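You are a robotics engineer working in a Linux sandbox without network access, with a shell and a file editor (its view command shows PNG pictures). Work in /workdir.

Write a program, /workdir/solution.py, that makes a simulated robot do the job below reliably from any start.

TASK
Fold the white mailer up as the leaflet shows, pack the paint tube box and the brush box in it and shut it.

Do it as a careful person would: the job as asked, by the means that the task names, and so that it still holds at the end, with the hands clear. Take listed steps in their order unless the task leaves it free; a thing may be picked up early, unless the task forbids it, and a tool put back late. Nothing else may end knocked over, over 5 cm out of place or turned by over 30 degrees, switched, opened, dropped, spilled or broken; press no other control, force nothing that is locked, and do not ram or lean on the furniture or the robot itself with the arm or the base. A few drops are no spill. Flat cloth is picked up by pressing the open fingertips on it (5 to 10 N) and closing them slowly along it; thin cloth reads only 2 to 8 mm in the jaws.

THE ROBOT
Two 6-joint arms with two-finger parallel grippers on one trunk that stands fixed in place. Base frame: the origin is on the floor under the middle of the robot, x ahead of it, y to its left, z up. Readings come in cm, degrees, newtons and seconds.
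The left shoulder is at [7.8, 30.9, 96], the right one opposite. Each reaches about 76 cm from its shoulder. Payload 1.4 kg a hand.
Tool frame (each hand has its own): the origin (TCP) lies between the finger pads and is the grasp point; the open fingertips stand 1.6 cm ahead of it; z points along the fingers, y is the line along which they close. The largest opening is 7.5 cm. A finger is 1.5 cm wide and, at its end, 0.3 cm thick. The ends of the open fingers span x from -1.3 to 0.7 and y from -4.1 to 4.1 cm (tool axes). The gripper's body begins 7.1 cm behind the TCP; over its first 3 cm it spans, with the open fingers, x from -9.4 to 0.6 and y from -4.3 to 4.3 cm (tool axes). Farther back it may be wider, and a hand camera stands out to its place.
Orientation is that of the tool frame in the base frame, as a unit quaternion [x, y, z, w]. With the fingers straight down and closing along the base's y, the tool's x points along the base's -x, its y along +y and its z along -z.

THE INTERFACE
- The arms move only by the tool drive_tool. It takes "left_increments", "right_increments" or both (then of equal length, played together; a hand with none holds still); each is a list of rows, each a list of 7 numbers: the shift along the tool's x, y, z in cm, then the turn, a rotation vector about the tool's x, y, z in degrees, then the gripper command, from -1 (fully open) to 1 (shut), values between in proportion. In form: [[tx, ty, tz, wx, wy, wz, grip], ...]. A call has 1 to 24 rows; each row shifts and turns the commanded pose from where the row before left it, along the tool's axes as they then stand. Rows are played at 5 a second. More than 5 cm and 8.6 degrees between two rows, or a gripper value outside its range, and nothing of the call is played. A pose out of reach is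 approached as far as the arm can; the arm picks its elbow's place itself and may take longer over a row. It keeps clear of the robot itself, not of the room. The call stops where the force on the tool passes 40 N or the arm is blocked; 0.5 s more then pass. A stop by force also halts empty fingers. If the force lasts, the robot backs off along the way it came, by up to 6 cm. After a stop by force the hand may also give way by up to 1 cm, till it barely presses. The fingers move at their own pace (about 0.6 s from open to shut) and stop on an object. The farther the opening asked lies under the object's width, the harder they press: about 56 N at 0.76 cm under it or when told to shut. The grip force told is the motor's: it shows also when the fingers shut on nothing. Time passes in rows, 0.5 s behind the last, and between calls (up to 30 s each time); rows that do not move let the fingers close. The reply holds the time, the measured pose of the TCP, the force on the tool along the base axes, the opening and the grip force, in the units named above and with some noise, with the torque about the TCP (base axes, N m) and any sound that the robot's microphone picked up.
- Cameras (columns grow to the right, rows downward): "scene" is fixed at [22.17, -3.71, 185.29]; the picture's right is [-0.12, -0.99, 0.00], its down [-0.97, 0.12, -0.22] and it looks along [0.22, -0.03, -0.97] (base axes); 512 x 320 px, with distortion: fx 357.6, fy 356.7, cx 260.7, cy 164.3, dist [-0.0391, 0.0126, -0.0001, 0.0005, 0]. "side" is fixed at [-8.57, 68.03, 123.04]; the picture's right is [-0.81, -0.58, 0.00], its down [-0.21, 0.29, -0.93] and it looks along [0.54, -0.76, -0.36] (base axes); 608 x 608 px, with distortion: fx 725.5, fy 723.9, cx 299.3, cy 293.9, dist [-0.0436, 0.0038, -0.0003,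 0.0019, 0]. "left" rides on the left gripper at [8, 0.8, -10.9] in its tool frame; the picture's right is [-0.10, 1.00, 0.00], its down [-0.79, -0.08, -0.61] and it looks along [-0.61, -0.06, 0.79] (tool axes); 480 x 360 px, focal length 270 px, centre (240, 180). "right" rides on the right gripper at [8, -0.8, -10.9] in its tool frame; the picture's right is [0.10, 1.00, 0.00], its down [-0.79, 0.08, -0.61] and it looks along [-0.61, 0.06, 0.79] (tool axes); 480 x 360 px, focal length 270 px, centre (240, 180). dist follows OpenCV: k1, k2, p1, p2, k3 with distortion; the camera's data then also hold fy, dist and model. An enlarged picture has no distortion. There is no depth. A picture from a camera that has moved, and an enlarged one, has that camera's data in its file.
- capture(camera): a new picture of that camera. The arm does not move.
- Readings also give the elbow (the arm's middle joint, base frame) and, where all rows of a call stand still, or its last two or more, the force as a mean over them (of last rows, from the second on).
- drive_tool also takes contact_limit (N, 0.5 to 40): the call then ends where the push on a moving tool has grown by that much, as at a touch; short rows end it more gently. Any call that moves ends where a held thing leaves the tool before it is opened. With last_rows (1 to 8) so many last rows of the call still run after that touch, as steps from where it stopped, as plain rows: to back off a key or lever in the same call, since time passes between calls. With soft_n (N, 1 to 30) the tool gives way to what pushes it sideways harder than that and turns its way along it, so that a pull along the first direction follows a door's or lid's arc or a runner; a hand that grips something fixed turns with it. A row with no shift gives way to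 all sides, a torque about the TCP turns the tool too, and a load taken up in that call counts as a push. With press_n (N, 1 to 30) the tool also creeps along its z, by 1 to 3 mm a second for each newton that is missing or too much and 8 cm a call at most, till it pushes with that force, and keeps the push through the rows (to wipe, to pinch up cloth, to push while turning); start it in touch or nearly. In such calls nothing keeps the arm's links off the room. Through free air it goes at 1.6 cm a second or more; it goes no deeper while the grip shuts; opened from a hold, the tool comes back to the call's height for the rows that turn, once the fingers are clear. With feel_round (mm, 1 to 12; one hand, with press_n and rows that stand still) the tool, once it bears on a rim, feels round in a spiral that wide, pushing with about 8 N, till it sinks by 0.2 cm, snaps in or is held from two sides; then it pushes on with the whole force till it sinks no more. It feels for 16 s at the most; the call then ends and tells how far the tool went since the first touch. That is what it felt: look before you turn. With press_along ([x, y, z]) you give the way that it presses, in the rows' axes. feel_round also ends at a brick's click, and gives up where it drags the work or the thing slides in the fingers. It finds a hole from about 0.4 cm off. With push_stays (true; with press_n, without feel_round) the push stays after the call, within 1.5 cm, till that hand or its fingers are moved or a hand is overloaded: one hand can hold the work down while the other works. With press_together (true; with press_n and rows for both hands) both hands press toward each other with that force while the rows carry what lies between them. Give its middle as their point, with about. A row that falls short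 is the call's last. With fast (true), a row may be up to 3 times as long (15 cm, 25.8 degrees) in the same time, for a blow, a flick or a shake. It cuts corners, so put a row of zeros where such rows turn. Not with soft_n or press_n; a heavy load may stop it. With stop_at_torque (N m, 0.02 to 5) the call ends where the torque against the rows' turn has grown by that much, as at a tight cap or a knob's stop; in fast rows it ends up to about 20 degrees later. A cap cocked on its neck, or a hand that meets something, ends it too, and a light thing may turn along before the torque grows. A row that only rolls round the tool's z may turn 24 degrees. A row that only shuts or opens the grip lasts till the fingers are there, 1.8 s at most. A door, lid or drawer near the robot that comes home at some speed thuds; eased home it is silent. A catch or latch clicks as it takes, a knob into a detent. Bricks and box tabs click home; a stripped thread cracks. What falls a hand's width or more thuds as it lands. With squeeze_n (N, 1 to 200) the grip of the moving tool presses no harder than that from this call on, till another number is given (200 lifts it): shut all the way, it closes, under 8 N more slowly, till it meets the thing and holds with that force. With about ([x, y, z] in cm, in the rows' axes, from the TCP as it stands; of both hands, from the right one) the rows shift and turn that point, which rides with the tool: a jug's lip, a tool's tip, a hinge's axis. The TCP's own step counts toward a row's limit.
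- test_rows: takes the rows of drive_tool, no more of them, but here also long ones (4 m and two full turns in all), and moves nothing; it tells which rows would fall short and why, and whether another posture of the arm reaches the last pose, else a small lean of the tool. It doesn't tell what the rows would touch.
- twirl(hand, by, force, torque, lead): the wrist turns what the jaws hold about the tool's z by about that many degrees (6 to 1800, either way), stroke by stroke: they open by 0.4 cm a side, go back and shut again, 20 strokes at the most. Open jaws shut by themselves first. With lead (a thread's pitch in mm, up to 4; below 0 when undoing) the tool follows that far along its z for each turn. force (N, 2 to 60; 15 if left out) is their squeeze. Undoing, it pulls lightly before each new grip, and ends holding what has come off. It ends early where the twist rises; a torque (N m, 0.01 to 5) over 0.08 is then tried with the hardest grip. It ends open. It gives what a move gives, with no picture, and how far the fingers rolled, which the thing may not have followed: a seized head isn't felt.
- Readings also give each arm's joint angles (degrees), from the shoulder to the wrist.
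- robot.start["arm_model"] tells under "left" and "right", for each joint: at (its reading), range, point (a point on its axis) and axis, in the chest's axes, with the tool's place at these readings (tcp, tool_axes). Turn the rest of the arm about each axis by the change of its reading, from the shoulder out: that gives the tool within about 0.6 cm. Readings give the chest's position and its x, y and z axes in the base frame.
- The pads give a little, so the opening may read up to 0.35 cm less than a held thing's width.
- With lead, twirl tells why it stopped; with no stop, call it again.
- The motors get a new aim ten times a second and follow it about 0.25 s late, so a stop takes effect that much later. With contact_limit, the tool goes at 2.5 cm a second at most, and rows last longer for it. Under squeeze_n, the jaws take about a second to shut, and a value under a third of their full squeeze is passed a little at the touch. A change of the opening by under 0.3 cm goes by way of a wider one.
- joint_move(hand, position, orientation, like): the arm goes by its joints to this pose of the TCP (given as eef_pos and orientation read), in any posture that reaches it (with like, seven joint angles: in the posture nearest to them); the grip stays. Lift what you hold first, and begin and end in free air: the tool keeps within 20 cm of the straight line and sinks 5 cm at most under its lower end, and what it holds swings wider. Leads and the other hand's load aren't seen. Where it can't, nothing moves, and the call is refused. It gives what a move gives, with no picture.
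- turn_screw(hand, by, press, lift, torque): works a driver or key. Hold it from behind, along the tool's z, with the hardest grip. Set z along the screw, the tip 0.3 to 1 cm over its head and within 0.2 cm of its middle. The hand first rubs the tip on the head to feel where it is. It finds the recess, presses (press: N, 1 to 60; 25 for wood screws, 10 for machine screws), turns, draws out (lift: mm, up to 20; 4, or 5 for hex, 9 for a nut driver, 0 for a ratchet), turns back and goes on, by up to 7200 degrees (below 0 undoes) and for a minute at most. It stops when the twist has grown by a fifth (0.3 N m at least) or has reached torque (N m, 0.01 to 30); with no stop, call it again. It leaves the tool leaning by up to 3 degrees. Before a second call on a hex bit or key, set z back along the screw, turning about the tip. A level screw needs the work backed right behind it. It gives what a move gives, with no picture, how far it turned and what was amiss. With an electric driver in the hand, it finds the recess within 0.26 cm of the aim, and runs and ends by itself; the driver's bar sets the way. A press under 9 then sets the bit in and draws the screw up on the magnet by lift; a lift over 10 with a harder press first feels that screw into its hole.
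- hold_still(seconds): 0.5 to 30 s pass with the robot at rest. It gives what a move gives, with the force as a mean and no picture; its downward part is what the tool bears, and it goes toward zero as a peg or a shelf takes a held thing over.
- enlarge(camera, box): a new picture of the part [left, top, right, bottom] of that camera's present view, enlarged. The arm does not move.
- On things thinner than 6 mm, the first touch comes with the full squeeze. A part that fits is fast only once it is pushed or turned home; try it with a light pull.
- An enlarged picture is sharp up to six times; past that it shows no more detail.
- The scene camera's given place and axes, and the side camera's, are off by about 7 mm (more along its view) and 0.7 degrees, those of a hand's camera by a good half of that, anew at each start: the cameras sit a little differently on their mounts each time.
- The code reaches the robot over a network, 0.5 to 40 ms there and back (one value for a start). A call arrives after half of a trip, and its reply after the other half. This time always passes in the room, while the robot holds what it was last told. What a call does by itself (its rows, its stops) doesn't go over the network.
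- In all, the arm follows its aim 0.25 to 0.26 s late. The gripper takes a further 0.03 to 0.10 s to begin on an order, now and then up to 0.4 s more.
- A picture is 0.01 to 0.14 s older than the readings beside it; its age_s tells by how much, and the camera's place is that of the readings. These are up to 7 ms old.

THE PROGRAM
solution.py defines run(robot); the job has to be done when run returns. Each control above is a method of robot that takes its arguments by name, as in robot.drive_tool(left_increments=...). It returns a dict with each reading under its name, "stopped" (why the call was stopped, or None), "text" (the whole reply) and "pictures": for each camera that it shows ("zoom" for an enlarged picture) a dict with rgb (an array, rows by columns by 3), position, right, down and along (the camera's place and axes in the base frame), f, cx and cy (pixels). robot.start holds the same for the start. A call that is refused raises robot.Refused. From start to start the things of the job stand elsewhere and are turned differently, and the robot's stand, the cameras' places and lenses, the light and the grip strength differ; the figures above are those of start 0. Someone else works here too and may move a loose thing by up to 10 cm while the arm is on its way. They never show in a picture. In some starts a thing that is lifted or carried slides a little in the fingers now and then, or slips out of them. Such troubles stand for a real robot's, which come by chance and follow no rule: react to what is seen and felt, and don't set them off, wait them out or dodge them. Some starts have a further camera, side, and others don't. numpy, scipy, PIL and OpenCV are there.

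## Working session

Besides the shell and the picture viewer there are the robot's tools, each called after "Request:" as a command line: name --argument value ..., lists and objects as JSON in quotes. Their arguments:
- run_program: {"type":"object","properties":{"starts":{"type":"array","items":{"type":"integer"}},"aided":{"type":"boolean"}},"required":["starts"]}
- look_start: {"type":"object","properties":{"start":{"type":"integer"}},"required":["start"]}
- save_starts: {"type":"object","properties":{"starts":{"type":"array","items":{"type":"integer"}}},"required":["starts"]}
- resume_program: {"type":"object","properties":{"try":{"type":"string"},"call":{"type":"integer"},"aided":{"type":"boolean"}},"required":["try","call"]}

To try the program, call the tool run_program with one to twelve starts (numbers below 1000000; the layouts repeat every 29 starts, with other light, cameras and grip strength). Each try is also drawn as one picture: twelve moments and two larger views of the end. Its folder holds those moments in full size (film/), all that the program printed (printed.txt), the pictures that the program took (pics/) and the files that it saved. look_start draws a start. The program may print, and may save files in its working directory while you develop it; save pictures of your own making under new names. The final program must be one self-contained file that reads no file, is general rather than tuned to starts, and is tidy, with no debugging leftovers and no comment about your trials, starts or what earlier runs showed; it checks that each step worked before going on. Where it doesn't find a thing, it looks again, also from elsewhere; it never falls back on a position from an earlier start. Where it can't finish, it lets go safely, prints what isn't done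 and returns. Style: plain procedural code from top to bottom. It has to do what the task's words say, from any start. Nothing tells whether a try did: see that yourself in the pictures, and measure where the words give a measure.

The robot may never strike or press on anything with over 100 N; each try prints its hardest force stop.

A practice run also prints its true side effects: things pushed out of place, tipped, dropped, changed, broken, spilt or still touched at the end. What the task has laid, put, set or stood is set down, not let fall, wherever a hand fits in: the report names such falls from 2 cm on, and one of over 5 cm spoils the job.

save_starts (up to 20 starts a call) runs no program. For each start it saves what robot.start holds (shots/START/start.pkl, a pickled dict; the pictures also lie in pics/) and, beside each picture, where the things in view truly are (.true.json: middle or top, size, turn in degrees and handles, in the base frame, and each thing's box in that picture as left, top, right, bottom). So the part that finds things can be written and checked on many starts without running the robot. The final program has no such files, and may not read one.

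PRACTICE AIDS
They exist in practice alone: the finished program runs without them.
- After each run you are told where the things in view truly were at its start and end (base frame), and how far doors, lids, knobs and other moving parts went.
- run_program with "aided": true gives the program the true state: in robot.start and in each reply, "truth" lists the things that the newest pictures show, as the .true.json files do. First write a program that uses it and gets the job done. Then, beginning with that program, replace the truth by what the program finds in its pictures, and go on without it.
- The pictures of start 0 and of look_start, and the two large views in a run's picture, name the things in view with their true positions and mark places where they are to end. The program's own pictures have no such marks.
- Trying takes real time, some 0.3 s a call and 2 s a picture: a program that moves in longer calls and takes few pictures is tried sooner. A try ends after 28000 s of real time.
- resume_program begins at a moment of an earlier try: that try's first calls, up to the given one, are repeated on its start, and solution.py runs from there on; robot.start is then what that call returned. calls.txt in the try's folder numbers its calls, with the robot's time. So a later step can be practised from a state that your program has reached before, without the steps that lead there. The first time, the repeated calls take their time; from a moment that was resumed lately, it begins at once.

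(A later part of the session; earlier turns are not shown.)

```bash
cd /workdir && cat fin/h_sides.py
```

```text
# ---------------------------------------------------------------- ears and side walls

NUDGES = ((0, 0, 0), (0, 0, -.2), (0, -.4, -.2), (.35, 0, 0), (-.3, .3, -.2), (0, 0, 0))  # outward, inward, up
TAB_PUSHES = ((8, 10), (8, 14), (5, 10), (12, 18), (8, 14), (4, 10), (12, 22), (8, 14))  # squeeze and push, in N


def fold_flap(hand, hinge, nudge, outward, inward, up, lean, push, radius, flip=1, lead=0, steep=0, lift=0):
    """Sweep a flap round its upright hinge with one finger, then pinch it flat against its panel.

    The flap sticks out along outward and is folded toward inward. At first the hand is turned ahead by lead
    degrees and leans less by steep degrees; with lift it starts lower and drags the flap upward, off the floor.
    Returns whether two layers of card were pinched.
    """
    outward, inward, up = axes = np.array([outward, inward, up], float)
    hinge = hinge + nudge @ axes

    def finger(out, round_, gap, force=0, early=0, low=0, back=0):
        R = flat_on(outward, up, lean - steep * early, flip)
        tip = hinge + out * outward + (round_ - gap / 2) * inward - back * R[:, 2] - low * lift * up
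        way = along(out, round_) + (early - low) * lift * up
        return target(tip, rot(np.cross(inward, up) * lead * early) @ R, gap, force * way)

    def along(out, round_):
        return unit(out * inward - round_ * outward)

    def adjusted(force, out, round_):
        return np.clip(force + insist(hand, up) @ along(out, round_), .5, 4.5)

    go({hand: [finger(radius, -2, 0, 0, 1, 1, 6), finger(radius, -2, 0, 0, 1, 1)]}, turn=8)
    go({hand: [finger(radius, -.3, 0, push, 1, 1), finger(.9 * radius, .43 * radius, 0, push, 1, .3),
               finger(.6 * radius, .76 * radius, 0, push, 1)]}, rows=2)
    push = adjusted(push, .6, .76)
    opening = [finger(1.3, 2.1, .55 * min(k + 1, 8), push * (1 - k / 20), max(0, 1 - (k + 1) / 8)) for k in range(9)]
    go({hand: [(*goal[:2], .55 * k, goal[3]) for k, goal in enumerate(opening)]})
    push = adjusted(.6 * push, 1.3, 2.1) + .3
    for out, round_, gap in ((.4, 2.4, 4.3), (-.8, 2.5, 4)):
        go({hand: finger(out, round_, gap, push)}, rows=3)
        push = adjusted(push, out, round_)
    go({hand: [finger(-1.2, 2.5, 3.2, .9 * push), finger(-1.8, 2.5, 2.6, .6 * push), finger(-2.6, 2.4, 2.45),
               finger(-2.6, 1.6, 1.7), finger(-2.6, .8, .9), shut(finger(-2.6, .6, .6))]}, rows=2, hold=2)
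    pinched = jaws(hand) > .33
    go({hand: [finger(-2.6, 1.7, 1.7), finger(-2.6, 2.7, 2.7), finger(-.6, 2.9, 2.9), finger(1, 2.8, 3.3),
               finger(3, 2.6, 4.4, back=5)]}, rows=2)
    return pinched


def fold_ear(wall):
    s, _, worker = roles()
    ear = f'{worker} {WALLS[wall]} ear'
    if wall == FRONT:
        height, manner = 1.8, dict(lean=48, push=1.5, radius=2.9, lead=18, lift=.5 if holds_lid() else 0)
    else:
        height, manner = 2.5, dict(lean=42, push=1.2, radius=2.6, flip=-1, steep=9)
    for nudge in NUDGES:
        angle = S['angles'][WALLS[wall]]
        pinched = fold_flap(worker, on_wall(wall, height, angle, -8 * s), nudge, [0, -s, 0], wall_swing(wall, angle),
                            wall_up(wall, angle), **manner)
        measure(ear, 'front', 'back', guesses=[{ear: a} for a in ((92,) if pinched else (20, 55, 92))])
        if pinched and S['angles'][ear] > 75:
            return
    raise RuntimeError(f'the {ear} does not stay in')


def fold_ears():
    s, holder, worker = roles()
    if holds_lid():
        go({holder: hold_down()})
    fold_ear(FRONT)
    plan = {worker: [target([-2, 18 * -s, 12]), target([2, 18 * -s, 10], flank(-s, 45, 0))]}
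    if holds_lid():
        plan[holder] = hold_down(88, 84)
        expect({'back': 88})
    go(plan, turn=8)
    fold_ear(BACK)


def at_side(s, v, w, lean, gap, force=ZERO, ahead=39, u=.2):
    """The hand on side s with its inner finger at a place by the side wall."""
    R = flank(s, lean, ahead)
    return target([u, v * s, w] + s * R[:, 1] * gap / 2, R, gap, force)


def press_rim(hand, newtons):
    """From astride a side wall, press on its top. Returns what was heard."""
    s = SIDE[hand]
    above = [at_side(s, 6.3, 6.8, 0, 3), at_side(s, 7.7, 6.8, 0, .5)]
    heard = go({hand: above + [at_side(s, 7.7, 5.7, 0, .5, -f * UP) for f in (1, newtons)]}, rows=3, hold=2)
    return heard + go({hand: above[::-1]}, rows=3)


def roll_side(hand):
    """From under its edge, raise a side wall, roll its inner part over the ears and push the tab home."""
    s, tilt = SIDE[hand], -3 if holds_lid() else 0
    go({hand: [at_side(s, 8.3 + 8.3 * cos(a) + .45 * sin(a), HALF + 8.3 * sin(a) - .45 * cos(a), lean, 0, ahead=ahead)
               for a, lean, ahead in ((15, 50, 15), (30, 48, 20), (45, 42, 26), (60, 35, 33), (75, 25, 38),
                                      (90, 18, 39))]}, rows=2)
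    go({hand: [at_side(s, 7.4, 8.1, 18, 2, [0, -2 * s, 0]), at_side(s, 5.8, 7.3, 18, 4, [0, -1.5 * s, -1]),
               at_side(s, 4.7, 5.6, 18, 5.1, [0, 0, -2])]}, rows=3)
    go({hand: [at_side(s, 4.6, 4, 12, 4.9, [0, 0, -2.5]), at_side(s, 5.1, 2.3, 0, 4.1, [0, .5 * s, -1])]}, rows=3)
    widths = []
    for k, (squeeze, push) in enumerate(TAB_PUSHES):
        heard = go({hand: [at_side(s, 6.3, 2.3, tilt, 2.5), at_side(s, 7.1, 2.4, tilt / 3, 1.5),
                           shut(at_side(s, 7.5, 2.5, 2, .95))]}, rows=3, hold=2, squeeze_n=200)
        if k == 0 and jaws(hand) < .55:
            go({hand: [at_side(s, 6.3, 2.5, 0, 3), at_side(s, 6.3, 8, 10, 3), at_side(s, 14, 9, 35, 1, ahead=25)]},
               rows=3)
            return False
        if jaws(hand) < 1.15 and 'click' not in heard:
            S['box'] = target([0, tip_of(hand)[1] - 7.95 * s, 0], np.eye(3))[:2]
            retake()
            heard = go({hand: shut(at_side(s, 7.5, 1.5, 0, .95, [0, 0, -push]))}, rows=4, hold=2, squeeze_n=squeeze)
        w = tip_of(hand)[2]
        widths.append(jaws(hand))
        heard += go({hand: shut(at_side(s, 7.5, min(w, 2.5), 0, .95))}, rows=3)
        if 'click' not in heard:
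            heard = go({hand: [at_side(s, 6.9, w, 0, 1.9), at_side(s, 6.3, 2.3, tilt, 3)]},
                       rows=3, hold=10, squeeze_n=200)
        half_in = k >= 2 and .905 < np.mean(widths[-3:]) < 1.02  # a tab that has found its slot spreads the wall
        if 'click' not in heard and (half_in or k == len(TAB_PUSHES) - 1):
            heard = press_rim(hand, 14 + 2 * k) + go({hand: at_side(s, 6.3, 2.3, tilt, 3)}, rows=4)
        if 'click' in heard:
            expect({f'{hand} {name}': angle for name, angle in
                    (('outer', 90), ('top', 82), ('inner', 98), ('front ear', 90), ('back ear', 90))})
            return True
    raise RuntimeError(f'the {hand} side wall does not click home')


def fold_side():
    """Lift the mailer to get a finger under the working hand's side wall, set it down and roll that wall."""
    s, holder, worker = roles()
    for _ in range(3):
        if holds_lid():
            lifted = [lid_at(88, 88), turned(lid_at(80, 76, rise=2.7), [0, 0, 2.7], [-4 * s, 0, 0])]
        else:
            lifted = turned(held(2.2), [0, 7.5 * s, 2.2], [-1.5 * s, 0, 0])
        go({holder: lifted, worker: [at_side(-s, 20.5, w, 50, 0, ahead=15) for w in (8, .7)]}, turn=8)
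        go({worker: at_side(-s, 16.6, .7, 50, 0, ahead=15)}, step=1)
        go({holder: hold_down(88, 88, 3) if holds_lid() else held(0, -3 * UP)}, hold=1)
        if hold_slid():
            retake_lid() if holds_lid() else retake_side()
        go({holder: anchored()}, rows=3)
        expect({worker + ' outer': 5, worker + ' top': 5, worker + ' inner': 8 if worker + ' inner' in S['angles'] else 4})
        measure('front', 'back')
        go({holder: anchored()}, rows=2)
        if roll_side(worker):
            return
    raise RuntimeError(f'the {worker} side wall cannot be rolled in')


def anchored():
    return hold_down(89, 88, 16, 1) if holds_lid() else held(0, [0, -1.5 * S['side'], -13])


def pinch_side(hand, w=2):
    """From astride a finished side wall, take hold of it."""
    s = SIDE[hand]
    go({hand: [at_side(s, 7.1, w, 0, 1.8), at_side(s, 7.1, 1.8, 2, 1.8, ahead=48, u=1.3),
               shut(at_side(s, 7.5, 1.8, 3, .95, ahead=48, u=1.3))]}, rows=3, hold=4, squeeze_n=30)


def retake_side():
    """Let the held side wall go and take it anew where it belongs."""
    s, holder, _ = roles()
    for _ in range(3):
        tip, R = now(holder)
        go({holder: (tip, R, 1.9, ZERO)}, rows=3, squeeze_n=200)
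        go({holder: (np.array([*tip[:2], TABLE + 8]), R)})
        S['holder'] = None
        measure()
        go({holder: at_side(s, 7.1, 8, 0, 1.8)})
        pinch_side(holder)
        S['grip'] = tip_of(holder), pose_in_box(S[holder]['aim'])[1]
        if jaws(holder) > .55 and not hold_slid():
            S['holder'] = holder
            return
    raise RuntimeError('the side wall cannot be held')


def change_hands():
    """The working hand takes the finished side wall, and moves the mailer over to its own side."""
    s, holder, worker = roles()
    pinch_side(worker)
    go({holder: lid_at(88, 88)}, rows=2)
    go({holder: jaws_to(3)}, rows=2)
    go({holder: [backed_off(lid_at(88, 88), 10, 3), target([-2, 19 * s, 12], flat_on([0, s, 0], UP, 48))]})
    S['holder'] = None
    measure('front', 'back')
    S.update(side=-s, holder=worker, grip=(tip_of(worker), pose_in_box(S[worker]['aim'])[1]))
    s, holder, worker = roles()
    for _ in range(3):
        go({holder: held(1.2)})
        set_station(s, 40.5)
        go({holder: [held(1.2), held(0, -8 * UP)], worker: target([-2, -19 * s, 12])})
        if jaws(holder) > .55:
            measure()
            return
        retake_side()
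    raise RuntimeError('the mailer slips from the hand')


# ---------------------------------------------------------------- packing

def free_tray():
    """Set the finished tray down between the hands and let go of it."""
    s, holder, worker = roles()
    go({worker: [at_side(-s, 7.1, 1.8, 0, 1.8), at_side(-s, 7.1, 8, 0, 1.8), at_side(-s, 20, 12, 15, 3)]},
       rows=3, squeeze_n=200)
    go({holder: held(1)})
    set_box(max(40, S['edge'] + 7), 0, 0)
    go({holder: [held(1), held(0, -UP)]})
    loose, S['holder'] = backed_off(held(), 0, 1.9), None
    go({holder: loose}, rows=3, squeeze_n=200)
    go({holder: [shifted(loose, 0, 0, 7), at_side(s, 20, 12, 15, 3)]})
    measure()


def in_tray(views, hand):
    """Whether a hand's item shows in the tray, and nowhere outside it."""
    space = block((-4.7, 4.7), (-7.8, 7.8), (0, 4.9)) @ S['box'][1].T + S['box'][0]
    near = block((-9, 9), (-14, 14), (0, 6)) @ S['box'][1].T + S['box'][0]
    inside = outside = 0
    for view in views:
        patch = cv2.morphologyEx(view[ITEMS[hand]['colour']].astype(np.uint8), cv2.MORPH_OPEN, np.ones((3, 3)))
        within = cover(view, [space], solid=True)
        inside += (patch * within).sum()
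        outside += (patch * (1 - within) * cover(view, [near], solid=True)).sum()
    return inside > 100 + 15 * outside


def offset_in_hand(view, hand):
    """How far the held item's middle lies from the fingers' end, in the box frame."""
    tip, R = now(hand)
    axes, size = R @ pointing(0, 24, 180).T, item_size(hand)
    points = patch_of(seated(view), ITEMS[hand]['colour'])[0]
    centre = tip + axes[:, 2] * (size[2] / 2 - grasp_height(hand))
    if len(points) > 12:
        centre = fit_block(view, points, size, centre, axes, np.array([1, .15, .4, 2, 6, 2]))[1]
    return (centre - tip) @ S['box'][1]


def place_in_tray(view, hand):
    """Where a hand's item is in the tray, from a view that shows both; notes whether it still stands."""
    origin, axes = fit([view], S['box'], S['angles'], [.4, .4, 0, 0, 0, .7] + [2] * len(HINGES), [np.zeros(6)])[0]
    points = patch_of(dict(view, free=view['clear']), ITEMS[hand]['colour'])[0]
    if len(points) < 12:
        return None
    length, width, thickness = ITEMS[hand]['size']
    fits = [(*fit_block(view, points, size, origin + (.3 + size[2] / 2) * UP, axes @ rot(90 * UP),
                        np.array([2, 3, .05, .1, .1, 6])), standing)
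            for standing, size in ((True, (length, thickness, width)), (False, (length, width, thickness)))]
    _, centre, _, standing = min(fits, key=lambda each: each[0])
    S['items'][hand] = centre[:2], -90 * SIDE[hand], standing
    return (centre - origin) @ axes


def over_tray(hand, u, v, rise, gap=SHUT, force=ZERO):
    """A hand with its item across the tray; near the lid it is tilted away from it."""
    s, w, tilt = SIDE[hand], grasp_height(hand) + .3 + rise, np.clip(5.7 * u, 0, 18)
    return target([u - sin(tilt) * w / 2, v, w], rot([0, -tilt, 0]) @ pointing(-90 * s, 24, 90 * s), gap, force)


def set_in_tray(hand, u, v):
    """Set the held item down in the tray, draw the hand back and return views of the result."""
    gap = item_size(hand)[1] + (.8 if S['items'][hand][2] else .5)
    go({hand: over_tray(hand, u, v, .6)}, step=1.5)
    go({hand: over_tray(hand, u, v, 0, SHUT, -1.5 * UP)}, rows=3)
    rise = max(.1, now(hand)[0][2] - S[hand]['aim'][0][2])
    go({hand: over_tray(hand, u, v, rise, gap)}, rows=4, squeeze_n=200)
    S['carrier'] = None
    go({hand: [over_tray(hand, u, v, 7, gap), over_tray(hand, u, 16 * SIDE[hand], 9, gap)]}, step=2)
    return measure()


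def pack(hand, u, play):
    """Set a hand's item down across the tray at u, within some play of the middle, so that the wings pass it."""
    s = SIDE[hand]
    for _ in range(3):
        carry_item(hand, lambda _: [over_tray(hand, u, v * s, rise) for v, rise in ((22, 4.5), (15, 7.5), (0, 7.5))], 24)
        v = np.clip(-offset_in_hand(measure()[1 + HANDS.index(hand)], hand)[1] - .65 * s, -2.5, 2.5)
        go({hand: over_tray(hand, u, v, 6)}, step=1.5)
        views = set_in_tray(hand, u, v)
        for attempt in range(4):
            if not in_tray(views, hand):
                break
            seen = place_in_tray(views[0], hand)
            if seen is None or abs(seen[1]) < play + .05 * attempt or attempt == 3:
                return
            gap = np.clip(2 * (4 - abs(seen[0])), item_size(hand)[1] + .5, item_size(hand)[1] + 1.8)
            go({hand: [over_tray(hand, seen[0], seen[1], rise, gap) for rise in (7, 0)]}, step=2, rows=3)
            go({hand: jaws_to(SHUT)}, rows=5, squeeze_n=25)
            shift = tip_of(hand)[1] - seen[1]
            go({hand: [over_tray(hand, seen[0], seen[1], 1), over_tray(hand, u, shift, 1.5)]}, rows=2)
            views = set_in_tray(hand, u, shift)
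        S['items'][hand] = search_item(hand)
    raise RuntimeError(f'the {ITEMS[hand]["name"]} is not in the mailer')


def pack_items():
    free_tray()
    pack(LEFT, 2.2, .35)
    pack(RIGHT, -1.2, 1.9)
```

```bash
cd /workdir && cat fin/i_lid.py; sed -n 255,335p runs/075_start94/trace.txt | cut -c1-220
```

```text
# ---------------------------------------------------------------- wings, tuck flap and lid

LID_STATES = ((91, 89), (75, 89), (55, 89), (55, 45), (38, 80), (35, 50), (18, 80), (10, 55))  # lid, tuck flap


def at_lid_top(hand, gap, force=ZERO):
    s, up = SIDE[hand], wall_up(BACK, max(82, S['angles']['back'] + S['angles']['lid']))
    return target(on_panel('lid', 16.3, s), flat_on([0, s, 0], up, 32), gap, force)


def over_lid_top(hand, gap, aside=0):
    return eased(hand, shifted(backed_off(at_lid_top(hand, gap), 8.3), 0, aside * SIDE[hand], 0))


def on_rim(out=0, up=0, newtons=0, gap=1.1):
    """The left hand on top of the left side wall."""
    return at_side(1, 7.85 + out - (gap - 1.1) / 2, 5.2 + up, 35, gap, -newtons * UP, ahead=20, u=-1)


def fold_wings():
    """One hand holds the lid by its top while the other folds a wing in."""
    expect({'lid': 3})
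    for worker, holder in ((RIGHT, LEFT), (LEFT, RIGHT)):
        s, wing = SIDE[worker], worker + ' wing'
        for _ in range(3):
            go({holder: [over_lid_top(holder, 5, 5), over_lid_top(holder, 5)],
                worker: target([5, 17 * s, 14], flat_on([0, s, 0], UP, 62), 4, ZERO)}, turn=8)
            measure('lid', 'back')
            go({holder: [over_lid_top(holder, 5), at_lid_top(holder, 5)], worker: jaws_to(SHUT)}, rows=2)
            go({holder: [at_lid_top(holder, 2), shut(at_lid_top(holder, .3))]}, rows=3, hold=1)
            if jaws(holder) > .1:
                break
            go({holder: over_lid_top(holder, SHUT)})
        else:
            raise RuntimeError('the lid cannot be held')
        go({holder: shut(at_lid_top(holder, .3, [0, 1.5 * s, -11]))}, rows=2)
        for nudge in NUDGES:
            measure('lid', 'back', wing)
            up, _, inward = panel_axes('lid')
            pinched = fold_flap(worker, on_panel('lid', 13.6, 7.27 * s), nudge, [0, s, 0], inward, up,
                                lean=65, push=2.4, radius=2.8)
            measure(wing, 'lid', guesses=[{wing: a} for a in ((98,) if pinched else (20, 55))])
            if pinched and S['angles'][wing] > 80:
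                break
        else:
            raise RuntimeError(f'the {wing} does not stay in')
        go({holder: shut(at_lid_top(holder, .3))}, rows=2)
        if worker == LEFT:
            set_box(max(40.5, S['edge'] + 7), 7, -7)
            go({worker: on_rim(9, 9), holder: shut(at_lid_top(holder, .3))}, step=1)
        go({holder: [at_lid_top(holder, 4), over_lid_top(holder, 4)]}, rows=3)


def at_tuck(lid, tuck, gap=SHUT, newtons=0):
    up = panel_axes('tuck', lid=lid, tuck=tuck)[0]
    return target(on_panel('tuck', 20, -2, lid=lid, tuck=tuck), flat_on([0, -1, 0], up, 42), gap, -newtons * UP)


def fold_tuck():
    """With the tray held down by its rim, the right hand bends the tuck flap over."""
    go({LEFT: on_rim(3, 3), RIGHT: backed_off(at_tuck(3, 0, 5), 5)}, turn=8)
    measure('lid', 'back', 'left wing', 'right wing')
    for _ in range(3):
        lid, tuck = S['angles']['lid'], S['angles'].get('tuck', 0)
        go({LEFT: [on_rim(1.5, .4), on_rim(0, .4), on_rim(0, 0, 9)], RIGHT: at_tuck(lid, tuck, 5)}, rows=3)
        go({RIGHT: [at_tuck(lid, tuck, 2), at_tuck(lid, tuck)]}, rows=3, hold=1)
        go({RIGHT: [at_tuck(a, b, SHUT, newtons) for a, b, newtons in
                    ((-6, 25, 1), (-15, 50, 3), (-24, 75, 4), (-32, 100, 5), (-33, 112, 5.5))]}, rows=2, hold=2)
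        bent = jaws(RIGHT) > .1
        go({RIGHT: [at_tuck(-10, 80, SHUT, 2), at_tuck(28, 52), at_tuck(11, 54)]}, rows=3)
        loose = at_tuck(11, 54, 3)
        go({RIGHT: [loose, backed_off(loose, 6), shifted(backed_off(loose, 6), 0, -3, 3)]}, rows=3)
        expect({'back': 90, 'lid': 5, 'tuck': 55})
        if bent:
            measure('lid', 'back', guesses=[{'back': a} for a in (90, 81)])
            return
        measure('lid', 'tuck', guesses=[{'tuck': a} for a in (2, 28, 55)])
    raise RuntimeError('the tuck flap does not stay bent')


def astride(point, slope, gap, force=ZERO):
    """The right hand with its front finger at a point and the other one gap farther back, up a slope."""
    R = flat_on([0, -1, 0], wall_swing(BACK, slope), 54)
    return target(point + gap / 2 * wall_up(BACK, slope) - .6 * R[:, 0], R, gap, force)


def fork(lid, tuck, below=2, down=0, ahead=0, loose=0):
    """The open right hand over the fold between lid and tuck flap, a finger on each, which keeps the flap bent."""
    front = on_panel('tuck', 20.6, 3, -HALF - loose, lid=lid, tuck=tuck)
    span = on_panel('lid', 17.8 - below, 3, -HALF - loose, lid=lid) - front
    up, _, inward = panel_axes('lid', lid=lid)
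    return astride(front, max(-42, atan(span[2], span[0])), np.linalg.norm(span), ahead * inward - down * up)


def forked():
    """The angles of lid and tuck flap that the right hand's fingers tell."""
    def slope(d):
        return atan(-d[0], d[2]) + np.degrees(HALF / np.hypot(d[0], d[2]))

    tip, R = pose_in_box(now(RIGHT))
    middle, half = tip + .6 * R[:, 0], R[:, 1] * np.sign(R[0, 1] + R[2, 1] / 2) * jaws(RIGHT) / 2
    lean = slope(middle + half - on_panel('lid', 9.3, 0))
    lid = lean + 90 - S['angles']['back']
    return lid, (slope(middle - half - on_panel('lid', 17.8, 0, lid=lid)) - lean) % 360


def on_lid(lid, slope, gap, ahead=0, down=0):
    """The right hand's rear finger on top of the lid."""
    return astride(on_panel('lid', 15.8, 2.5, -HALF, lid=lid) - gap * wall_up(BACK, slope), slope, gap,
                   [ahead, 0, -down])


def backstop(off=0, newtons=0):
    """The left hand behind the back wall, which keeps the tray from sliding."""
    R = rot(-6 * UP) @ flat_on([0, 1, 0], wall_up(BACK, 86), 40, -1)
    return target(on_panel('back', 9.3, 4.6) + [.55 + off, 0, -.9], R, SHUT, [-newtons, 0, 0])


def lower_lid():
    """Take lid and tuck flap in the fork and lower them, with the flap bent enough to pass inside the front wall."""
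    lid, tuck = S['angles']['lid'], S['angles']['tuck']
    loose, touching = fork(lid, tuck, 1.3, loose=1.2), fork(lid + 5, tuck, 1.3, .5)
    go({RIGHT: [shifted(loose, 0, -3, 3.5), loose]}, turn=8)
    expect({'back': 91})
    aim, ahead, down = max(25, lid - 6), np.interp(lid, (20, 45), (0, -1.8)), 4.4
    go({RIGHT: [touching, fork(max(19, lid - 4), max(tuck, 70), 1.7, 2.2, .7 * ahead),
                fork(aim, max(tuck, 85), 2, 3.7, ahead)]}, rows=3)
    ahead += .8
    for k in range(16):
        lid, tuck = forked()
        if aim == 73 and tuck > 96:
            break
        ahead = np.clip(ahead + .1 * np.clip(aim - lid - 2, -12, 8), -2.5, 4)
        down = np.clip(down + .06 * np.clip(116 - tuck, -15, 12), 2.5, 9)
        bent = k == 0 or tuck > min(110, 89 + .45 * lid)
        aim = lid + 12 if bent else min(lid + 3, 50)
        aim = 73 if aim > 67 else aim
        go({RIGHT: fork(aim, 104 if k or tuck > 103 else 98, 2, down, ahead)}, rows=3)
    go({RIGHT: [on_lid(73, 25, 3.3, 2, 4.5), on_lid(76, 4, 3.8, 1, 5), on_lid(80, 0, 5.6, 0, 5)]}, rows=3)


def square_front():
    """With the lid held down, press the front wall against the tuck flap till its crease has set."""
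    go({LEFT: [backstop(1.5), backstop(.1)], RIGHT: [on_lid(91, 0, 6.2, 0, 7), on_lid(91, 18, 6.2, 0, 7)]}, rows=3)
    go({LEFT: [backstop(), backstop(0, 2), backstop(0, 4.5)],
        RIGHT: [on_lid(91, 20, 4.6, 1, 7), on_lid(91, 22, 3.5, 3, 7), on_lid(91, 24, 2.8, 5, 7)]}, rows=3, hold=2)
    wait(12)
    go({LEFT: [backstop(.1), backstop(1.5)], RIGHT: [on_lid(91, 14, 5.6, 0, 4), on_lid(91, 0, 5.6, 0, 2)]}, rows=3)


def shut_lid():
    """Tuck the lid in and press it home, then see with the hands clear that it doesn't spring back."""
    for attempt in range(5):
        if S['angles']['lid'] < 65:
            if attempt:
                go({LEFT: [on_rim(9, 7), on_rim(3, 3), on_rim(1.5, .4), on_rim(0, .4), on_rim(0, 0, 9)]}, rows=3)
            lower_lid()
            go({LEFT: [on_rim(.2, .2, 0, 2), on_rim(1.8, 1.6, 0, 2)]}, rows=3)
        else:
            go({LEFT: on_rim(9, 7), RIGHT: on_lid(60, 0, 5.6)}, turn=8)
        go({RIGHT: on_lid(91, 0, 5.6, 0, 8)}, rows=4)
        go({LEFT: [shifted(backstop(2), -1.5, 10, 3), shifted(backstop(2), 0, 5, 1)]}, turn=8)
        too_high = now(RIGHT)[0][2] - S[RIGHT]['aim'][0][2]
        if too_high < .9:
            expect({'lid': 91, 'tuck': 89})
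            measure()
            square_front()
        top = on_lid(91, 0, 5.6)
        go({LEFT: [shifted(backstop(1.5), 0, 6, 2.5), target([-1, 17, 12], flank(1, 25, 20))],
            RIGHT: [shifted(top, 0, 0, 1.5 + too_high), shifted(top, 0, -1, 6), shifted(top, 0, -8, 9)]}, rows=3)
        go({hand: eased(hand, target([-1, 16 * s, 19], pointing(-90 * s, 20, 90 * s), OPEN, ZERO))
            for hand, s in SIDE.items()}, turn=8)
        wait(20)
        measure('lid', 'tuck', 'front', guesses=[{'lid': lid, 'tuck': tuck} for lid, tuck in LID_STATES])
        if S['angles']['lid'] > 78 and too_high < .45:
            return
    raise RuntimeError('the lid does not stay shut')


# ---------------------------------------------------------------- the job

STEPS = (('find the mailer', calibrate),
         ('move the two boxes aside', clear_table),
         ('take up the mailer', raise_back_off_table),
         ('raise the lid', take_lid),
         ('fold the back wall', crease_back),
         ('raise the front wall', take_front),
         ('fold the front wall', crease_front),
         ('fold the first two ears', fold_ears),
         ('roll the first side wall', fold_side),
         ('change hands', change_hands),
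         ('fold the other two ears', fold_ears),
         ('roll the other side wall', fold_side),
         ('pack the two boxes', pack_items),
         ('fold the wings', fold_wings),
         ('fold the tuck flap', fold_tuck),
         ('shut the lid', shut_lid))


def let_go():
    """Set a carried item down, ease off, open the jaws and draw the hands back."""
    if S['carrier']:
        hand = S['carrier']
        go({hand: over_item(hand, S['spots'][hand], 0, 24, SHUT, 7.5)})
        set_aside(hand, 24)
    go({hand: (*now(hand), jaws(hand) + 1.5, ZERO) for hand in HANDS}, rows=4, squeeze_n=200)
    for hand in HANDS:
        tip, R = now(hand)
        ways = [(tip + length * unit(UP - R[:, 2]), R) for length in (12, 9, 6, 3)]
        go({hand: max(ways, key=lambda goal: min(room(hand, goal), 1))})


def run(robot):
    S.clear()
    S.update(robot=robot, last=robot.start, angles={}, items={}, tints={}, holder=None, carrier=None, upset=False)
    S['scene error'] = np.zeros(6)
    for hand in HANDS:
        S[hand] = {'errors': np.zeros(12), 'mount': ZERO, 'gap': OPEN}
        resync(hand)
    S['overview'] = as_view('scene', robot.start['pictures']['scene'])
    for k, (_, step) in enumerate(STEPS):
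        try:
            step()
        except (RuntimeError, ValueError, robot.Refused) as trouble:
            print(f'Stopped: {trouble}. Not done:', ', '.join(name for name, _ in STEPS[k:]))
            let_go()
            return
    print('The mailer is folded, packed and shut.')
289 fold_wings:6 l [ 5.3 17.  14.3] e[0.3 0.  0.3] F[ 0 -2  1] g4.02 r [ 5.3 -5.3 18.9] e[ 0.2  0.1 -0.2] F[-2  0  0] g5.01 | Lbe=89 Lfe=89 Lin=99 Lout=89 Ltop=80 Rbe=89 Rin=96 Rtop=83 Rwing=94 @39.2 -0.2 y-1 t0
# 292 fold_wings:8 sc 296/0 moved [-0.1  0.1] e [-0.4 -0.2] -0.7 lid 0(1) back 86(?) | Lbe=89 Lfe=89 Lin=99 Lout=89 Ltop=80 Rbe=89 Rin=96 Rtop=83 Rwing=94 @39.2 -0.2 y-1 t0
293 fold_wings:9 l [ 5.1 17.  14.3] e[0.3 0.  0.3] F[0 1 0] g0.00 r [ 5.4 -0.9 12.1] e[0.2 0.1 0. ] F[-1 -1  0] g5.01 | back=85 front=86 Lbe=89 Ltop=80 Rbe=89 Rin=96 Rout=89 Rtop=83 Rwing=94 @39.2 -0.2 y-1 t0
294 fold_wings:10 l [ 5.1 17.  14.3] e[0.3 0.  0.3] F[0 0 1] g0.00 r [ 5.2 -0.9 11.9] e[-0.1  0.1 -0.1] F[ 1  0 -1] g0.24 | back=85 front=86 Lbe=89 Ltop=80 Rbe=89 Rin=96 Rout=89 Rtop=83 Rwing=94 @39.2 -0.2 y-1 t0
295 fold_wings:16 l [ 5.1 17.  14.3] e[0.3 0.  0.3] F[1 1 0] g0.00 r [ 5.2 -1.1 11.7] e[-0.1 -0.1 -0.4] F[0 0 5] g0.24 | back=85 front=86 Lbe=89 Ltop=80 Rbe=89 Rin=96 Rout=89 Rtop=83 Rwing=94 @39.2 -0.3 y-1 t0
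# 298 fold_wings:18 sc 239/0 moved [-0.1 -0.1] e [-0.5 -0.2] -0.3 lid 0(0) back 85(85) Lwing -1(1) | back=85 front=86 Lbe=89 Ltop=80 Rbe=89 Rin=96 Rout=89 Rtop=83 Rwing=94 @39.2 -0.3 y-1 t0
299 fold_flap:22 l [7.2 9.8 9.4] e[ 0.1 -0.3  0.2] F[0 0 0] g0.00 r [ 5.2 -1.1 11.7] e[-0.1 -0.1 -0.4] F[0 1 7] g0.24 | back=85 Lbe=89 Lfe=89 Lin=99 Lout=89 Ltop=80 Rbe=89 Rtop=83 Rwing=94 @39.2 -0.3 y-1 t0
300 fold_flap:23 l [3.6 9.2 9.4] e[ 0.5  0.3 -0.1] F[4 3 0] g0.00 r [ 5.  -1.1 11.7] e[-0.3 -0.1 -0.4] F[-1 -2  6] g0.24 | back=85 Lbe=89 Lfe=89 Lin=99 Lout=89 Ltop=80 Lwing=36 Rbe=89 Rtop=83 Rwing=94 @38.8 -0.5 y1 t0
301 insist:11 l [3.  8.9 9.4] e[-0.1 -0.  -0.1] F[ 3  2 -1] g0.00 r [ 5.  -1.1 11.7] e[-0.3 -0.1 -0.4] F[ 0 -1  6] g0.24 | back=85 Lbe=89 Lfe=89 Lin=99 Lout=89 Ltop=80 Lwing=53 Rbe=89 Rtop=83 Rwing=94 @38.8 -0.5 y1 t0
302 fold_flap:27 l [4.3 8.4 9.2] e[-0.9 -0.2 -0.1] F[-3  2  0] g4.42 r [ 5.  -1.2 11.7] e[-0.4 -0.2 -0.4] F[ 0 -1  7] g0.22 | back=85 Lbe=89 Lfe=89 Lin=99 Lout=89 Ltop=80 Lwing=74 Rbe=89 Rtop=83 Rwing=94 @38.8 -0.5 y1 t0
303 insist:11 l [5.2 8.6 9.2] e[-0.1  0.  -0.1] F[-3  2  0] g4.42 r [ 5.  -1.1 11.7] e[-0.3 -0.2 -0.4] F[ 0 -2  6] g0.24 | back=85 Lbe=89 Lfe=89 Lin=99 Lout=89 Ltop=80 Lwing=64 Rbe=89 Rtop=83 Rwing=94 @38.8 -0.5 y1 t0
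304 fold_flap:30 l [5.1 7.8 9.4] e[0.2 0.2 0. ] F[ 3  3 -2] g4.36 r [ 5.  -1.2 11.7] e[-0.3 -0.2 -0.4] F[-1 -2  7] g0.24 | back=85 Lbe=89 Lfe=89 Lin=99 Lout=89 Ltop=80 Lwing=84 Rbe=89 Rtop=83 Rwing=94 @38.8 -0.5 y1 t0
305 fold_flap:30 l [5.1 6.9 9.4] e[0.5 0.4 0. ] F[0 4 1] g4.04 r [ 5.  -1.2 11.7] e[-0.3 -0.2 -0.4] F[-1 -1  7] g0.24 | back=85 Lbe=89 Lfe=89 Lin=99 Lout=89 Ltop=80 Lwing=116 Rbe=89 Rtop=83 Rwing=94 @38.8 -0.5 y1 t0
306 insist:11 l [4.9 6.5 9.4] e[0.2 0.  0. ] F[1 3 0] g4.06 r [ 5.1 -1.3 11.7] e[-0.3 -0.3 -0.3] F[ 1 -1  8] g0.24 | back=85 Lbe=89 Lfe=89 Lin=99 Lout=89 Ltop=80 Lwing=122 Rbe=89 Rtop=83 Rwing=94 @38.8 -0.5 y1 t0
307 fold_flap:32 l [4.6 5.  9.2] e[-0.3  0.3 -0.2] F[-3  0  0] g0.51 r [ 5.  -1.2 11.7] e[-0.3 -0.2 -0.3] F[-1  0  7] g0.24 | back=86 Lbe=89 Lfe=89 Lin=99 Lout=89 Ltop=80 Lwing=172 Rbe=89 Rtop=83 Rwing=94 @38.7 -0.5 y1 t
308 fold_flap:35 l [ 4.8 14.8 11.5] e[-0.1 -0.  -0. ] F[-1  0  0] g4.43 r [ 5.  -1.2 11.7] e[-0.3 -0.2 -0.3] F[ 0 -1  8] g0.24 | back=86 Lbe=89 Lout=89 Ltop=80 Lwing=94 Rbe=89 Rin=96 Rout=89 Rtop=83 Rwing=94 @38.7 -0.5 y
# 311 fold_wings:22 sc 219/0 moved [-0.4 -0.2] e [-0.4 -0.2] -0.4 Lwing 100(94) lid 1(-0) | back=86 Lbe=89 Lout=89 Ltop=80 Lwing=94 Rbe=89 Rin=96 Rout=89 Rtop=83 Rwing=94 @38.7 -0.5 y1 t0
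312 fold_wings:27 l [ 5.8 14.9 11.5] e[-0.  0. -0.] F[-1 -1  1] g4.43 r [ 5.2 -0.9 11.9] e[-0.   0.1 -0.1] F[1 1 1] g0.24 | back=86 Lbe=89 Lout=89 Ltop=80 Lwing=94 Rbe=89 Rin=96 Rout=89 Rtop=83 Rwing=94 @38.7 -0.5 y1 t0
313 fold_wings:30 l [-0.8 17.2 14.1] e[ 0.2 -0.1  0.2] F[1 0 0] g1.13 r [ 5.3 -0.8 12. ] e[ 0.   0.2 -0.1] F[-2 -3  1] g0.24 | back=86 front=86 Ltop=80 Lwing=94 Rbe=89 Rfe=89 Rin=96 Rout=89 Rtop=83 Rwing=94 @40.9 7.1 y-6
314 fold_wings:31 l [-0.9 17.2 14.1] e[ 0.1 -0.1  0.2] F[ 0  0 -1] g1.13 r [ 6.  -5.3 18.7] e[ 0.4  0.1 -0.3] F[ 0  0 -1] g4.02 | Lbe=89 Lfe=89 Lin=99 Lout=89 Ltop=80 Lwing=94 Rbe=89 Rin=96 Rtop=83 Rwing=94 @40.9 7.1 y-6
# == fold_wings at call 314, t=450
315 fold_tuck:2 l [-1.1 11.2  8. ] e[-0.1 -0.1  0.1] F[0 1 0] g1.13 r [ 5.6 -5.3 19.2] e[ 0.3  0.  -0.2] F[3 1 0] g5.04 | back=86 front=86 Lbe=89 Lfe=89 Lin=99 Lout=89 Ltop=80 Lwing=94 Rtop=83 Rwing=94 @40.9 7.1 y-6 t0
# 318 fold_tuck:3 sc 216/0 moved [ 0.1 -0.1] e [-0.3 -0.2] -0.5 lid 0(0) back 85(86) Lwing 98(94) Rwing 96(94) | back=86 front=86 Lbe=89 Lfe=89 Lin=99 Lout=89 Ltop=80 Lwing=94 Rtop=83 Rwing=94 @40.9 7.1 y-6 t0
319 fold_tuck:6 l [-1.9  8.9  3.7] e[-0.9  0.6 -1.2] F[0 0 5] g1.38 r [ 5.7 -1.6 15.9] e[0.1 0.4 0.2] F[ 0 -1  0] g5.04 | front=86 Lbe=89 Lfe=89 Lin=84 Lout=89 Ltop=96 Lwing=94 Rbe=89 Rtop=83 Rwing=94 @41.2 6.9 y-4 t18
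320 fold_tuck:7 l [-2.1  9.   3.2] e[-1.1  0.7 -1.7] F[1 0 8] g1.82 r [ 5.9 -1.9 16.2] e[0.3 0.1 0.5] F[-1  1  2] g0.22 | back=85 front=86 Lbe=89 Lfe=89 Lin=84 Lout=89 Ltop=96 Lwing=94 Rtop=83 Rwing=84 @41.0 8.1 y-5 t1
321 fold_tuck:8 l [-2.1  9.2  3.3] e[-1.1  0.9 -1.6] F[ 1  0 10] g1.64 r [ 7.8 -1.6 12. ] e[-0.1  0.4 -0.3] F[ 1 -1  6] g0.22 | back=85 front=86 Lbe=89 Lfe=89 Lin=83 Lout=89 Ltop=96 Lwing=94 lid=-41 Rtop=83 Rwing=84 tuck
322 fold_tuck:11 l [-2.1  9.2  3.3] e[-1.1  0.9 -1.6] F[-1  1  9] g1.64 r [ 2.4 -1.7 15.5] e[0.4 0.3 1. ] F[0 0 1] g0.23 | back=85 front=86 Lbe=89 Lfe=89 Lin=84 Lout=89 Ltop=96 Lwing=94 lid=3 Rtop=83 Rwing=84 tuck=66 @40
323 fold_tuck:13 l [-2.1  9.3  3.3] e[-1.1  1.  -1.5] F[0 1 6] g1.21 r [-1.7 -8.9 19.9] e[0.2 0.1 0.1] F[0 2 0] g3.04 | back=85 front=86 Lbe=89 Lfe=89 Lin=83 Lout=89 Ltop=96 Lwing=99 lid=4 Rtop=83 Rwing=84 tuck=62 @41.2 
# Traceback (most recent call last):
  File "solution.py", line 1942, in g
    try: f()
         ~^^
  File "solution.py", line 1715, in fold_tuck
    measure('lid', 'back', guesses=[{'back': a} for a in (90, 81)])
    ~~~~~~~^^^^^^^^^^^^^^^^^^^^^^^^^^^^^^^^^^^^^^^^^^^^^^^^^^^^^^^^
  File "solution.py", line 1918, in measure
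    before=S['box']; r=_measure(*free,**k); o,R=S['box']; t=_tbox(); T=_tang()
                       ~~~~~~~~^^^^^^^^^^^
  File "solution.py", line 890, in measure
    raise RuntimeError('the mailer is not to be seen as it should be')
RuntimeError: the mailer is not to be seen as it should be

335 let_go:6 l [-2.5  9.2  3.2] e[-0.4 -0.1 -0.2] F[0 0 0] g2.72 r [-1.6 -8.9 19.6] e[ 0.2  0.  -0.3] F[-1 -2  0] g4.54 | back=85 front=86 Lbe=89 Lfe=89 Lin=84 Lout=89 Ltop=95 Lwing=94 Rtop=83 Rwing=84 tuck=62 @41.1 8.2 
336 let_go:10 l [-4.4 12.2 14.8] e[-0.  -0.   0.2] F[ 0 -1 -1] g2.72 r [-1.6 -8.9 19.6] e[ 0.2  0.1 -0.3] F[ 0 -1  0] g4.54 | Lbe=89 Lfe=89 Lin=84 Lout=89 Ltop=95 Lwing=94 Rfe=89 Rin=96 Rtop=83 Rwing=84 tuck=62 @41.1 8.2
337 let_go:10 l [-4.4 12.2 14.8] e[-0.  -0.   0.2] F[ 1 -1 -1] g2.72 r [ -6.3 -13.7  29.5] e[-0.1 -0.   0. ] F[ 0 -1 -1] g4.54 | back=85 front=86 Lbe=89 Lfe=89 Lin=84 Lout=89 Ltop=95 Lwing=94 Rtop=83 Rwing=84 tuck=62 @41
```

```bash
cd /workdir && ls runs/075_start94 | head -80; cat tools/fv.py; cat fin/z_dev.py
```

```text
calls.txt
d013_calib.pkl
d013_item.pkl
d015_item.pkl
d016_item.pkl
d018_item.pkl
d027_item.pkl
d029_item.pkl
d031_item.pkl
d040_item.pkl
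d044_scoop13.pkl
d055_scoop33.pkl
d062_raise_back_off_table13.pkl
d070_take_lid10.pkl
d082_take_lid28.pkl
d098_retake_lid11.pkl
d108_take_front16.pkl
d121_crease_front19.pkl
d133_fold_ear11.pkl
d145_fold_ear11.pkl
d152_fold_side15.pkl
d166_change_hands8.pkl
d171_change_hands16.pkl
d184_fold_ear11.pkl
d196_fold_ear11.pkl
d203_fold_side15.pkl
d218_free_tray11.pkl
d220_item.pkl
d227_pack5.pkl
d235_set_in_tray9.pkl
d245_set_in_tray9.pkl
d247_item.pkl
d254_pack5.pkl
d262_set_in_tray9.pkl
d266_fold_wings8.pkl
d272_fold_wings18.pkl
d286_fold_wings22.pkl
d292_fold_wings8.pkl
d298_fold_wings18.pkl
d311_fold_wings22.pkl
d318_fold_tuck3.pkl
d326_fold_tuck16.pkl
d330_fold_tuck16.pkl
d334_fold_tuck16.pkl
film
film.png
log.txt
pics
printed.txt
solution.py
trace.txt
# load fin code + dumps; draw overlays
import glob,sys,pickle
exec(''.join(open(f).read() for f in sorted(glob.glob('/workdir/fin/[a-i]_*.py'))))
np.set_printoptions(precision=1,suppress=True,linewidth=200)
TN={'front wall':'front','back wall':'back','lid':'lid','tuck flap':'tuck'}
for _w in HANDS:
    for _a,_b in (('front ear',)*2,('back ear',)*2,('outer wall','outer'),('wall top','top'),('inner wall','inner'),('lid wing','wing')): TN[_w+' '+_a]=_w+' '+_b
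def ld(path):
    D=pickle.load(open(path,'rb')); S.clear(); S.update(D['S']); out=[]
    for v in D['views']:
        v['rgb']=cv2.imdecode(v['rgb'],1)
        red,green,blue=cv2.split(cv2.GaussianBlur(v['rgb'].astype(np.float32),(0,0),.7))
        v['index']=np.where(red<246,(green-red)/(green+red+40),-1); v['red']=red>1.55*np.maximum(green,blue)+8; v['blue']=(blue>1.25*red+8)&(blue>1.05*green+4)
        c=v['camera']; hulls=[h for hand,arm in v['arms'].items() for h in arm_hulls(hand,*arm,.15 if hand==c else .6,hand!=c)]
        v['free']=1-cover(v,hulls,solid=True).astype(np.float32); out.append(tinted(v) if c in S['tints'] else v)
    D['views']=out; D['T']={TN[t['name'][13:]]:t['now'] for t in D['truth'] if t['name'][13:] in TN and 'now' in t}
    return D
def overlay(v,pose,angles,col=(255,0,0)):
    im=v['rgb'].copy(); rims,faces,_=mailer(pose,angles); px=outline(v,rims,faces)[2]
    for p in px: cv2.circle(im,tuple(((p-.5)*16).astype(int).tolist()),14,col,-1,cv2.LINE_AA,4)
    return im
def save(name,ims,cols=3,w=400):
    ims=[cv2.resize(i,(w,int(w*i.shape[0]/i.shape[1])),interpolation=cv2.INTER_AREA) for i in ims]; h=max(i.shape[0] for i in ims); cols=min(cols,len(ims))
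    M=np.full((h*((len(ims)+cols-1)//cols),w*cols,3),255,np.uint8)
    for k,i in enumerate(ims): M[k//cols*h:k//cols*h+i.shape[0],k%cols*w:k%cols*w+w]=i
    cv2.imwrite('/workdir/v/'+name+'.png',M[:,:,::-1])
if __name__=='__main__' and len(sys.argv)>2:
    ims=[]
    for a in sys.argv[2:]:
        run,tag=a.split(':'); D=ld(sorted(glob.glob(f'/workdir/runs/{run}/d*{tag}*.pkl'))[-1])
        sc,pose,ang,bare=best_fit(D['views'],[S['box']],D['guesses'],D['free']); print(a,round(sc),bare,{k:round(ang[k]) for k in D['free']})
        ims+=[overlay(v,pose,ang) for v in D['views']]
    save(sys.argv[1],ims)


# ================================================================ development logging (not part of the final program)
import builtins, pickle, sys, traceback, time
np.set_printoptions(precision=1,suppress=True,linewidth=200)
DEV={'n':0,'truth':[],'said':0}
TN={'front wall':'front','back wall':'back','lid':'lid','tuck flap':'tuck'}
for _w in HANDS:
    for _a,_b in (('front ear',)*2,('back ear',)*2,('outer wall','outer'),('wall top','top'),('inner wall','inner'),('lid wing','wing')): TN[_w+' '+_a]=_w+' '+_b
def _short(k): return k.replace('left ','L').replace('right ','R').replace('front ear','fe').replace('back ear','be').replace('outer','out').replace('inner','in')
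def log(*a): builtins.print(*a,file=open('log.txt','a')); trace('#',*a)
def trace(*a): builtins.print(*a,file=open('trace.txt','a'))
def say(*a):
    log(*a)
    if DEV['said']<8: DEV['said']+=1; builtins.print(' '.join(map(str,a))[:90])
def _where():
    f=sys._getframe(); out=[]
    while f:
        if f.f_code.co_filename==run.__code__.co_filename and f.f_code.co_firstlineno<_where.__code__.co_firstlineno-20 and f.f_code.co_name not in ('go','run','capture','close_up','measure','<genexpr>'): out.append('%s:%d'%(f.f_code.co_name,f.f_lineno-f.f_code.co_firstlineno))
        f=f.f_back
    return out[0] if out else '?'
def _tang(): return {TN[t['name'][13:]]:t['now'] for t in DEV['truth'] if t['name'][13:] in TN and 'now' in t}
def _tbox():
    t=[t for t in DEV['truth'] if t['name']=='white mailer']
    return t[0] if t else None
def _tstr():
    t=_tbox(); return ' '.join('%s=%.0f'%(_short(k),v) for k,v in sorted(_tang().items()) if abs(v)>=(2.5 if 'grip' in S else .7))+(' @%s %s y%d t%d'%(*t['centre'][:2],t['yaw']+90,t['tilt']) if t else '')
class _Proxy:
    def __init__(s,robot): s.r=robot; s.start=robot.start; s.Refused=robot.Refused
    def __getattr__(s,name):
        def call(**kw):
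            DEV['n']+=1; r=getattr(s.r,name)(**kw)
            if name in ('capture','enlarge'): DEV['truth']=list({t['name']:t for t in DEV['truth']+r.get('truth',[])}.values())
            else: DEV['truth']=r.get('truth',[])
            odd=[l for l in r['text'].split('\n') if not l.startswith(('clock','left_','right_','chest','truth','left joints allow','right joints allow','stops so far'))]
            if odd and name not in ('capture','enlarge'): (log if 'click' in odd[0] or 'held thing' in odd[0] else say)(DEV['n'],_where(),'TEXT',[o[:110] for o in odd])
            return r
        return call
_go,_measure,_run,_item_in,_learn_arms,_best_fit,_fold_flap,_in_tray,_offset,_forked=go,measure,run,item_in,learn_arms,best_fit,fold_flap,in_tray,offset_in_hand,forked
def go(*a,**k):
    r=_go(*a,**k); L=S['last']
    if 'box' in S: trace(DEV['n'],_where(),*['%s %s e%s F%s g%.2f'%(h[0],tip_of(h),(now(h)[0]-S[h]['aim'][0])@S['box'][1],(L[h+'_wrist_force']@S['box'][1]).round().astype(int),jaws(h)) for h in HANDS],'|',_tstr())
    return r
def _pack(v): return {k:(cv2.imencode('.png',x)[1] if k=='rgb' else x) for k,x in v.items() if k not in ('index','red','blue','green','free')}
def _dump(tag,views,**k):
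    pickle.dump(dict(k,tag=tag,views=[_pack(v) for v in views],truth=DEV['truth'],S={a:b for a,b in S.items() if a not in ('robot','overview','last')}),open('d%03d_%s.pkl'%(DEV['n'],tag.replace(':','')),'wb'))
def best_fit(views,poses,guesses,free):
    _dump(_where(),views,guesses=guesses,free=free); DEV['fit']=r=_best_fit(views,poses,guesses,free); return r
def measure(*free,**k):
    before=S['box']; r=_measure(*free,**k); o,R=S['box']; t=_tbox(); T=_tang()
    log(DEV['n'],_where(),'sc %.0f/%.0f'%(DEV['fit'][0],DEV['fit'][3]),'moved',(o-before[0])[:2],'e',(o-t['centre'])[:2] if t else o[:2],'%.1f'%(rvec(R)[2]-(t['yaw']+90 if t else 0)),*['%s %.0f(%s)'%(_short(f),S['angles'][f],'%.0f'%T[f] if f in T else '?') for f in free],'|',_tstr())
    return r
def item_in(view,hand):
    r=_item_in(view,hand); t=[t for t in DEV['truth'] if t['name']==ITEMS[hand]['name']]; _dump('item',[view],hand=hand)
    log(DEV['n'],_where(),'item',hand[0],view['camera'],r and (r[0],round(r[1]),r[2]),t and (t[0]['centre'],t[0]['yaw'],t[0]['tilt'])); return r
def learn_arms(views,pose):
    _dump('calib',views); r=_learn_arms(views,pose); t=_tbox(); log('calib',r[1],r[0][0],'%.1f'%rvec(r[0][1])[2],_tstr(),*[S[h]['mount'] for h in HANDS],{k:round(float(v),3) for k,v in S['tints'].items()}); return r
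def fold_flap(*a,**k):
    r=_fold_flap(*a,**k)
    if not r: say(DEV['n'],'FLAP MISSED',_where())
    return r
def in_tray(views,hand):
    r=_in_tray(views,hand); log('in tray',r,[(t['name'],to_box(np.array(t['centre'])),t.get('tilt')) for t in DEV['truth'] if t['name'].endswith('box')]); return r
def offset_in_hand(view,hand):
    r=_offset(view,hand); log('in hand',r,[(np.array(t['centre'])-now(hand)[0])@S['box'][1] for t in DEV['truth'] if t['name']==ITEMS[hand]['name']]); return r
_pit=place_in_tray
def place_in_tray(view,hand):
    r=_pit(view,hand); m=_tbox(); log('placed',hand[0],r,S['items'][hand][2],[(np.array(t['centre'])-m['centre'])@rot([0,0,m['yaw']+90]) for t in DEV['truth'] if m and t['name']==ITEMS[hand]['name']]); return r
def forked():
    r=_forked(); trace('forked',np.array(r)); return r
def _staged(name,f):
    def g():
        if DEV.get('over'): return
        try: f()
        except Exception: log(traceback.format_exc()); raise
        log('== %s at call %d, t=%.0f'%(f.__name__,DEV['n'],S['last']['clock'])); DEV['over']=name==UNTIL
    return name,g
STEPS=[_staged(*s) for s in STEPS]
def run(robot):
    DEV['truth']=robot.start.get('truth',[]); _run(_Proxy(robot))
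```

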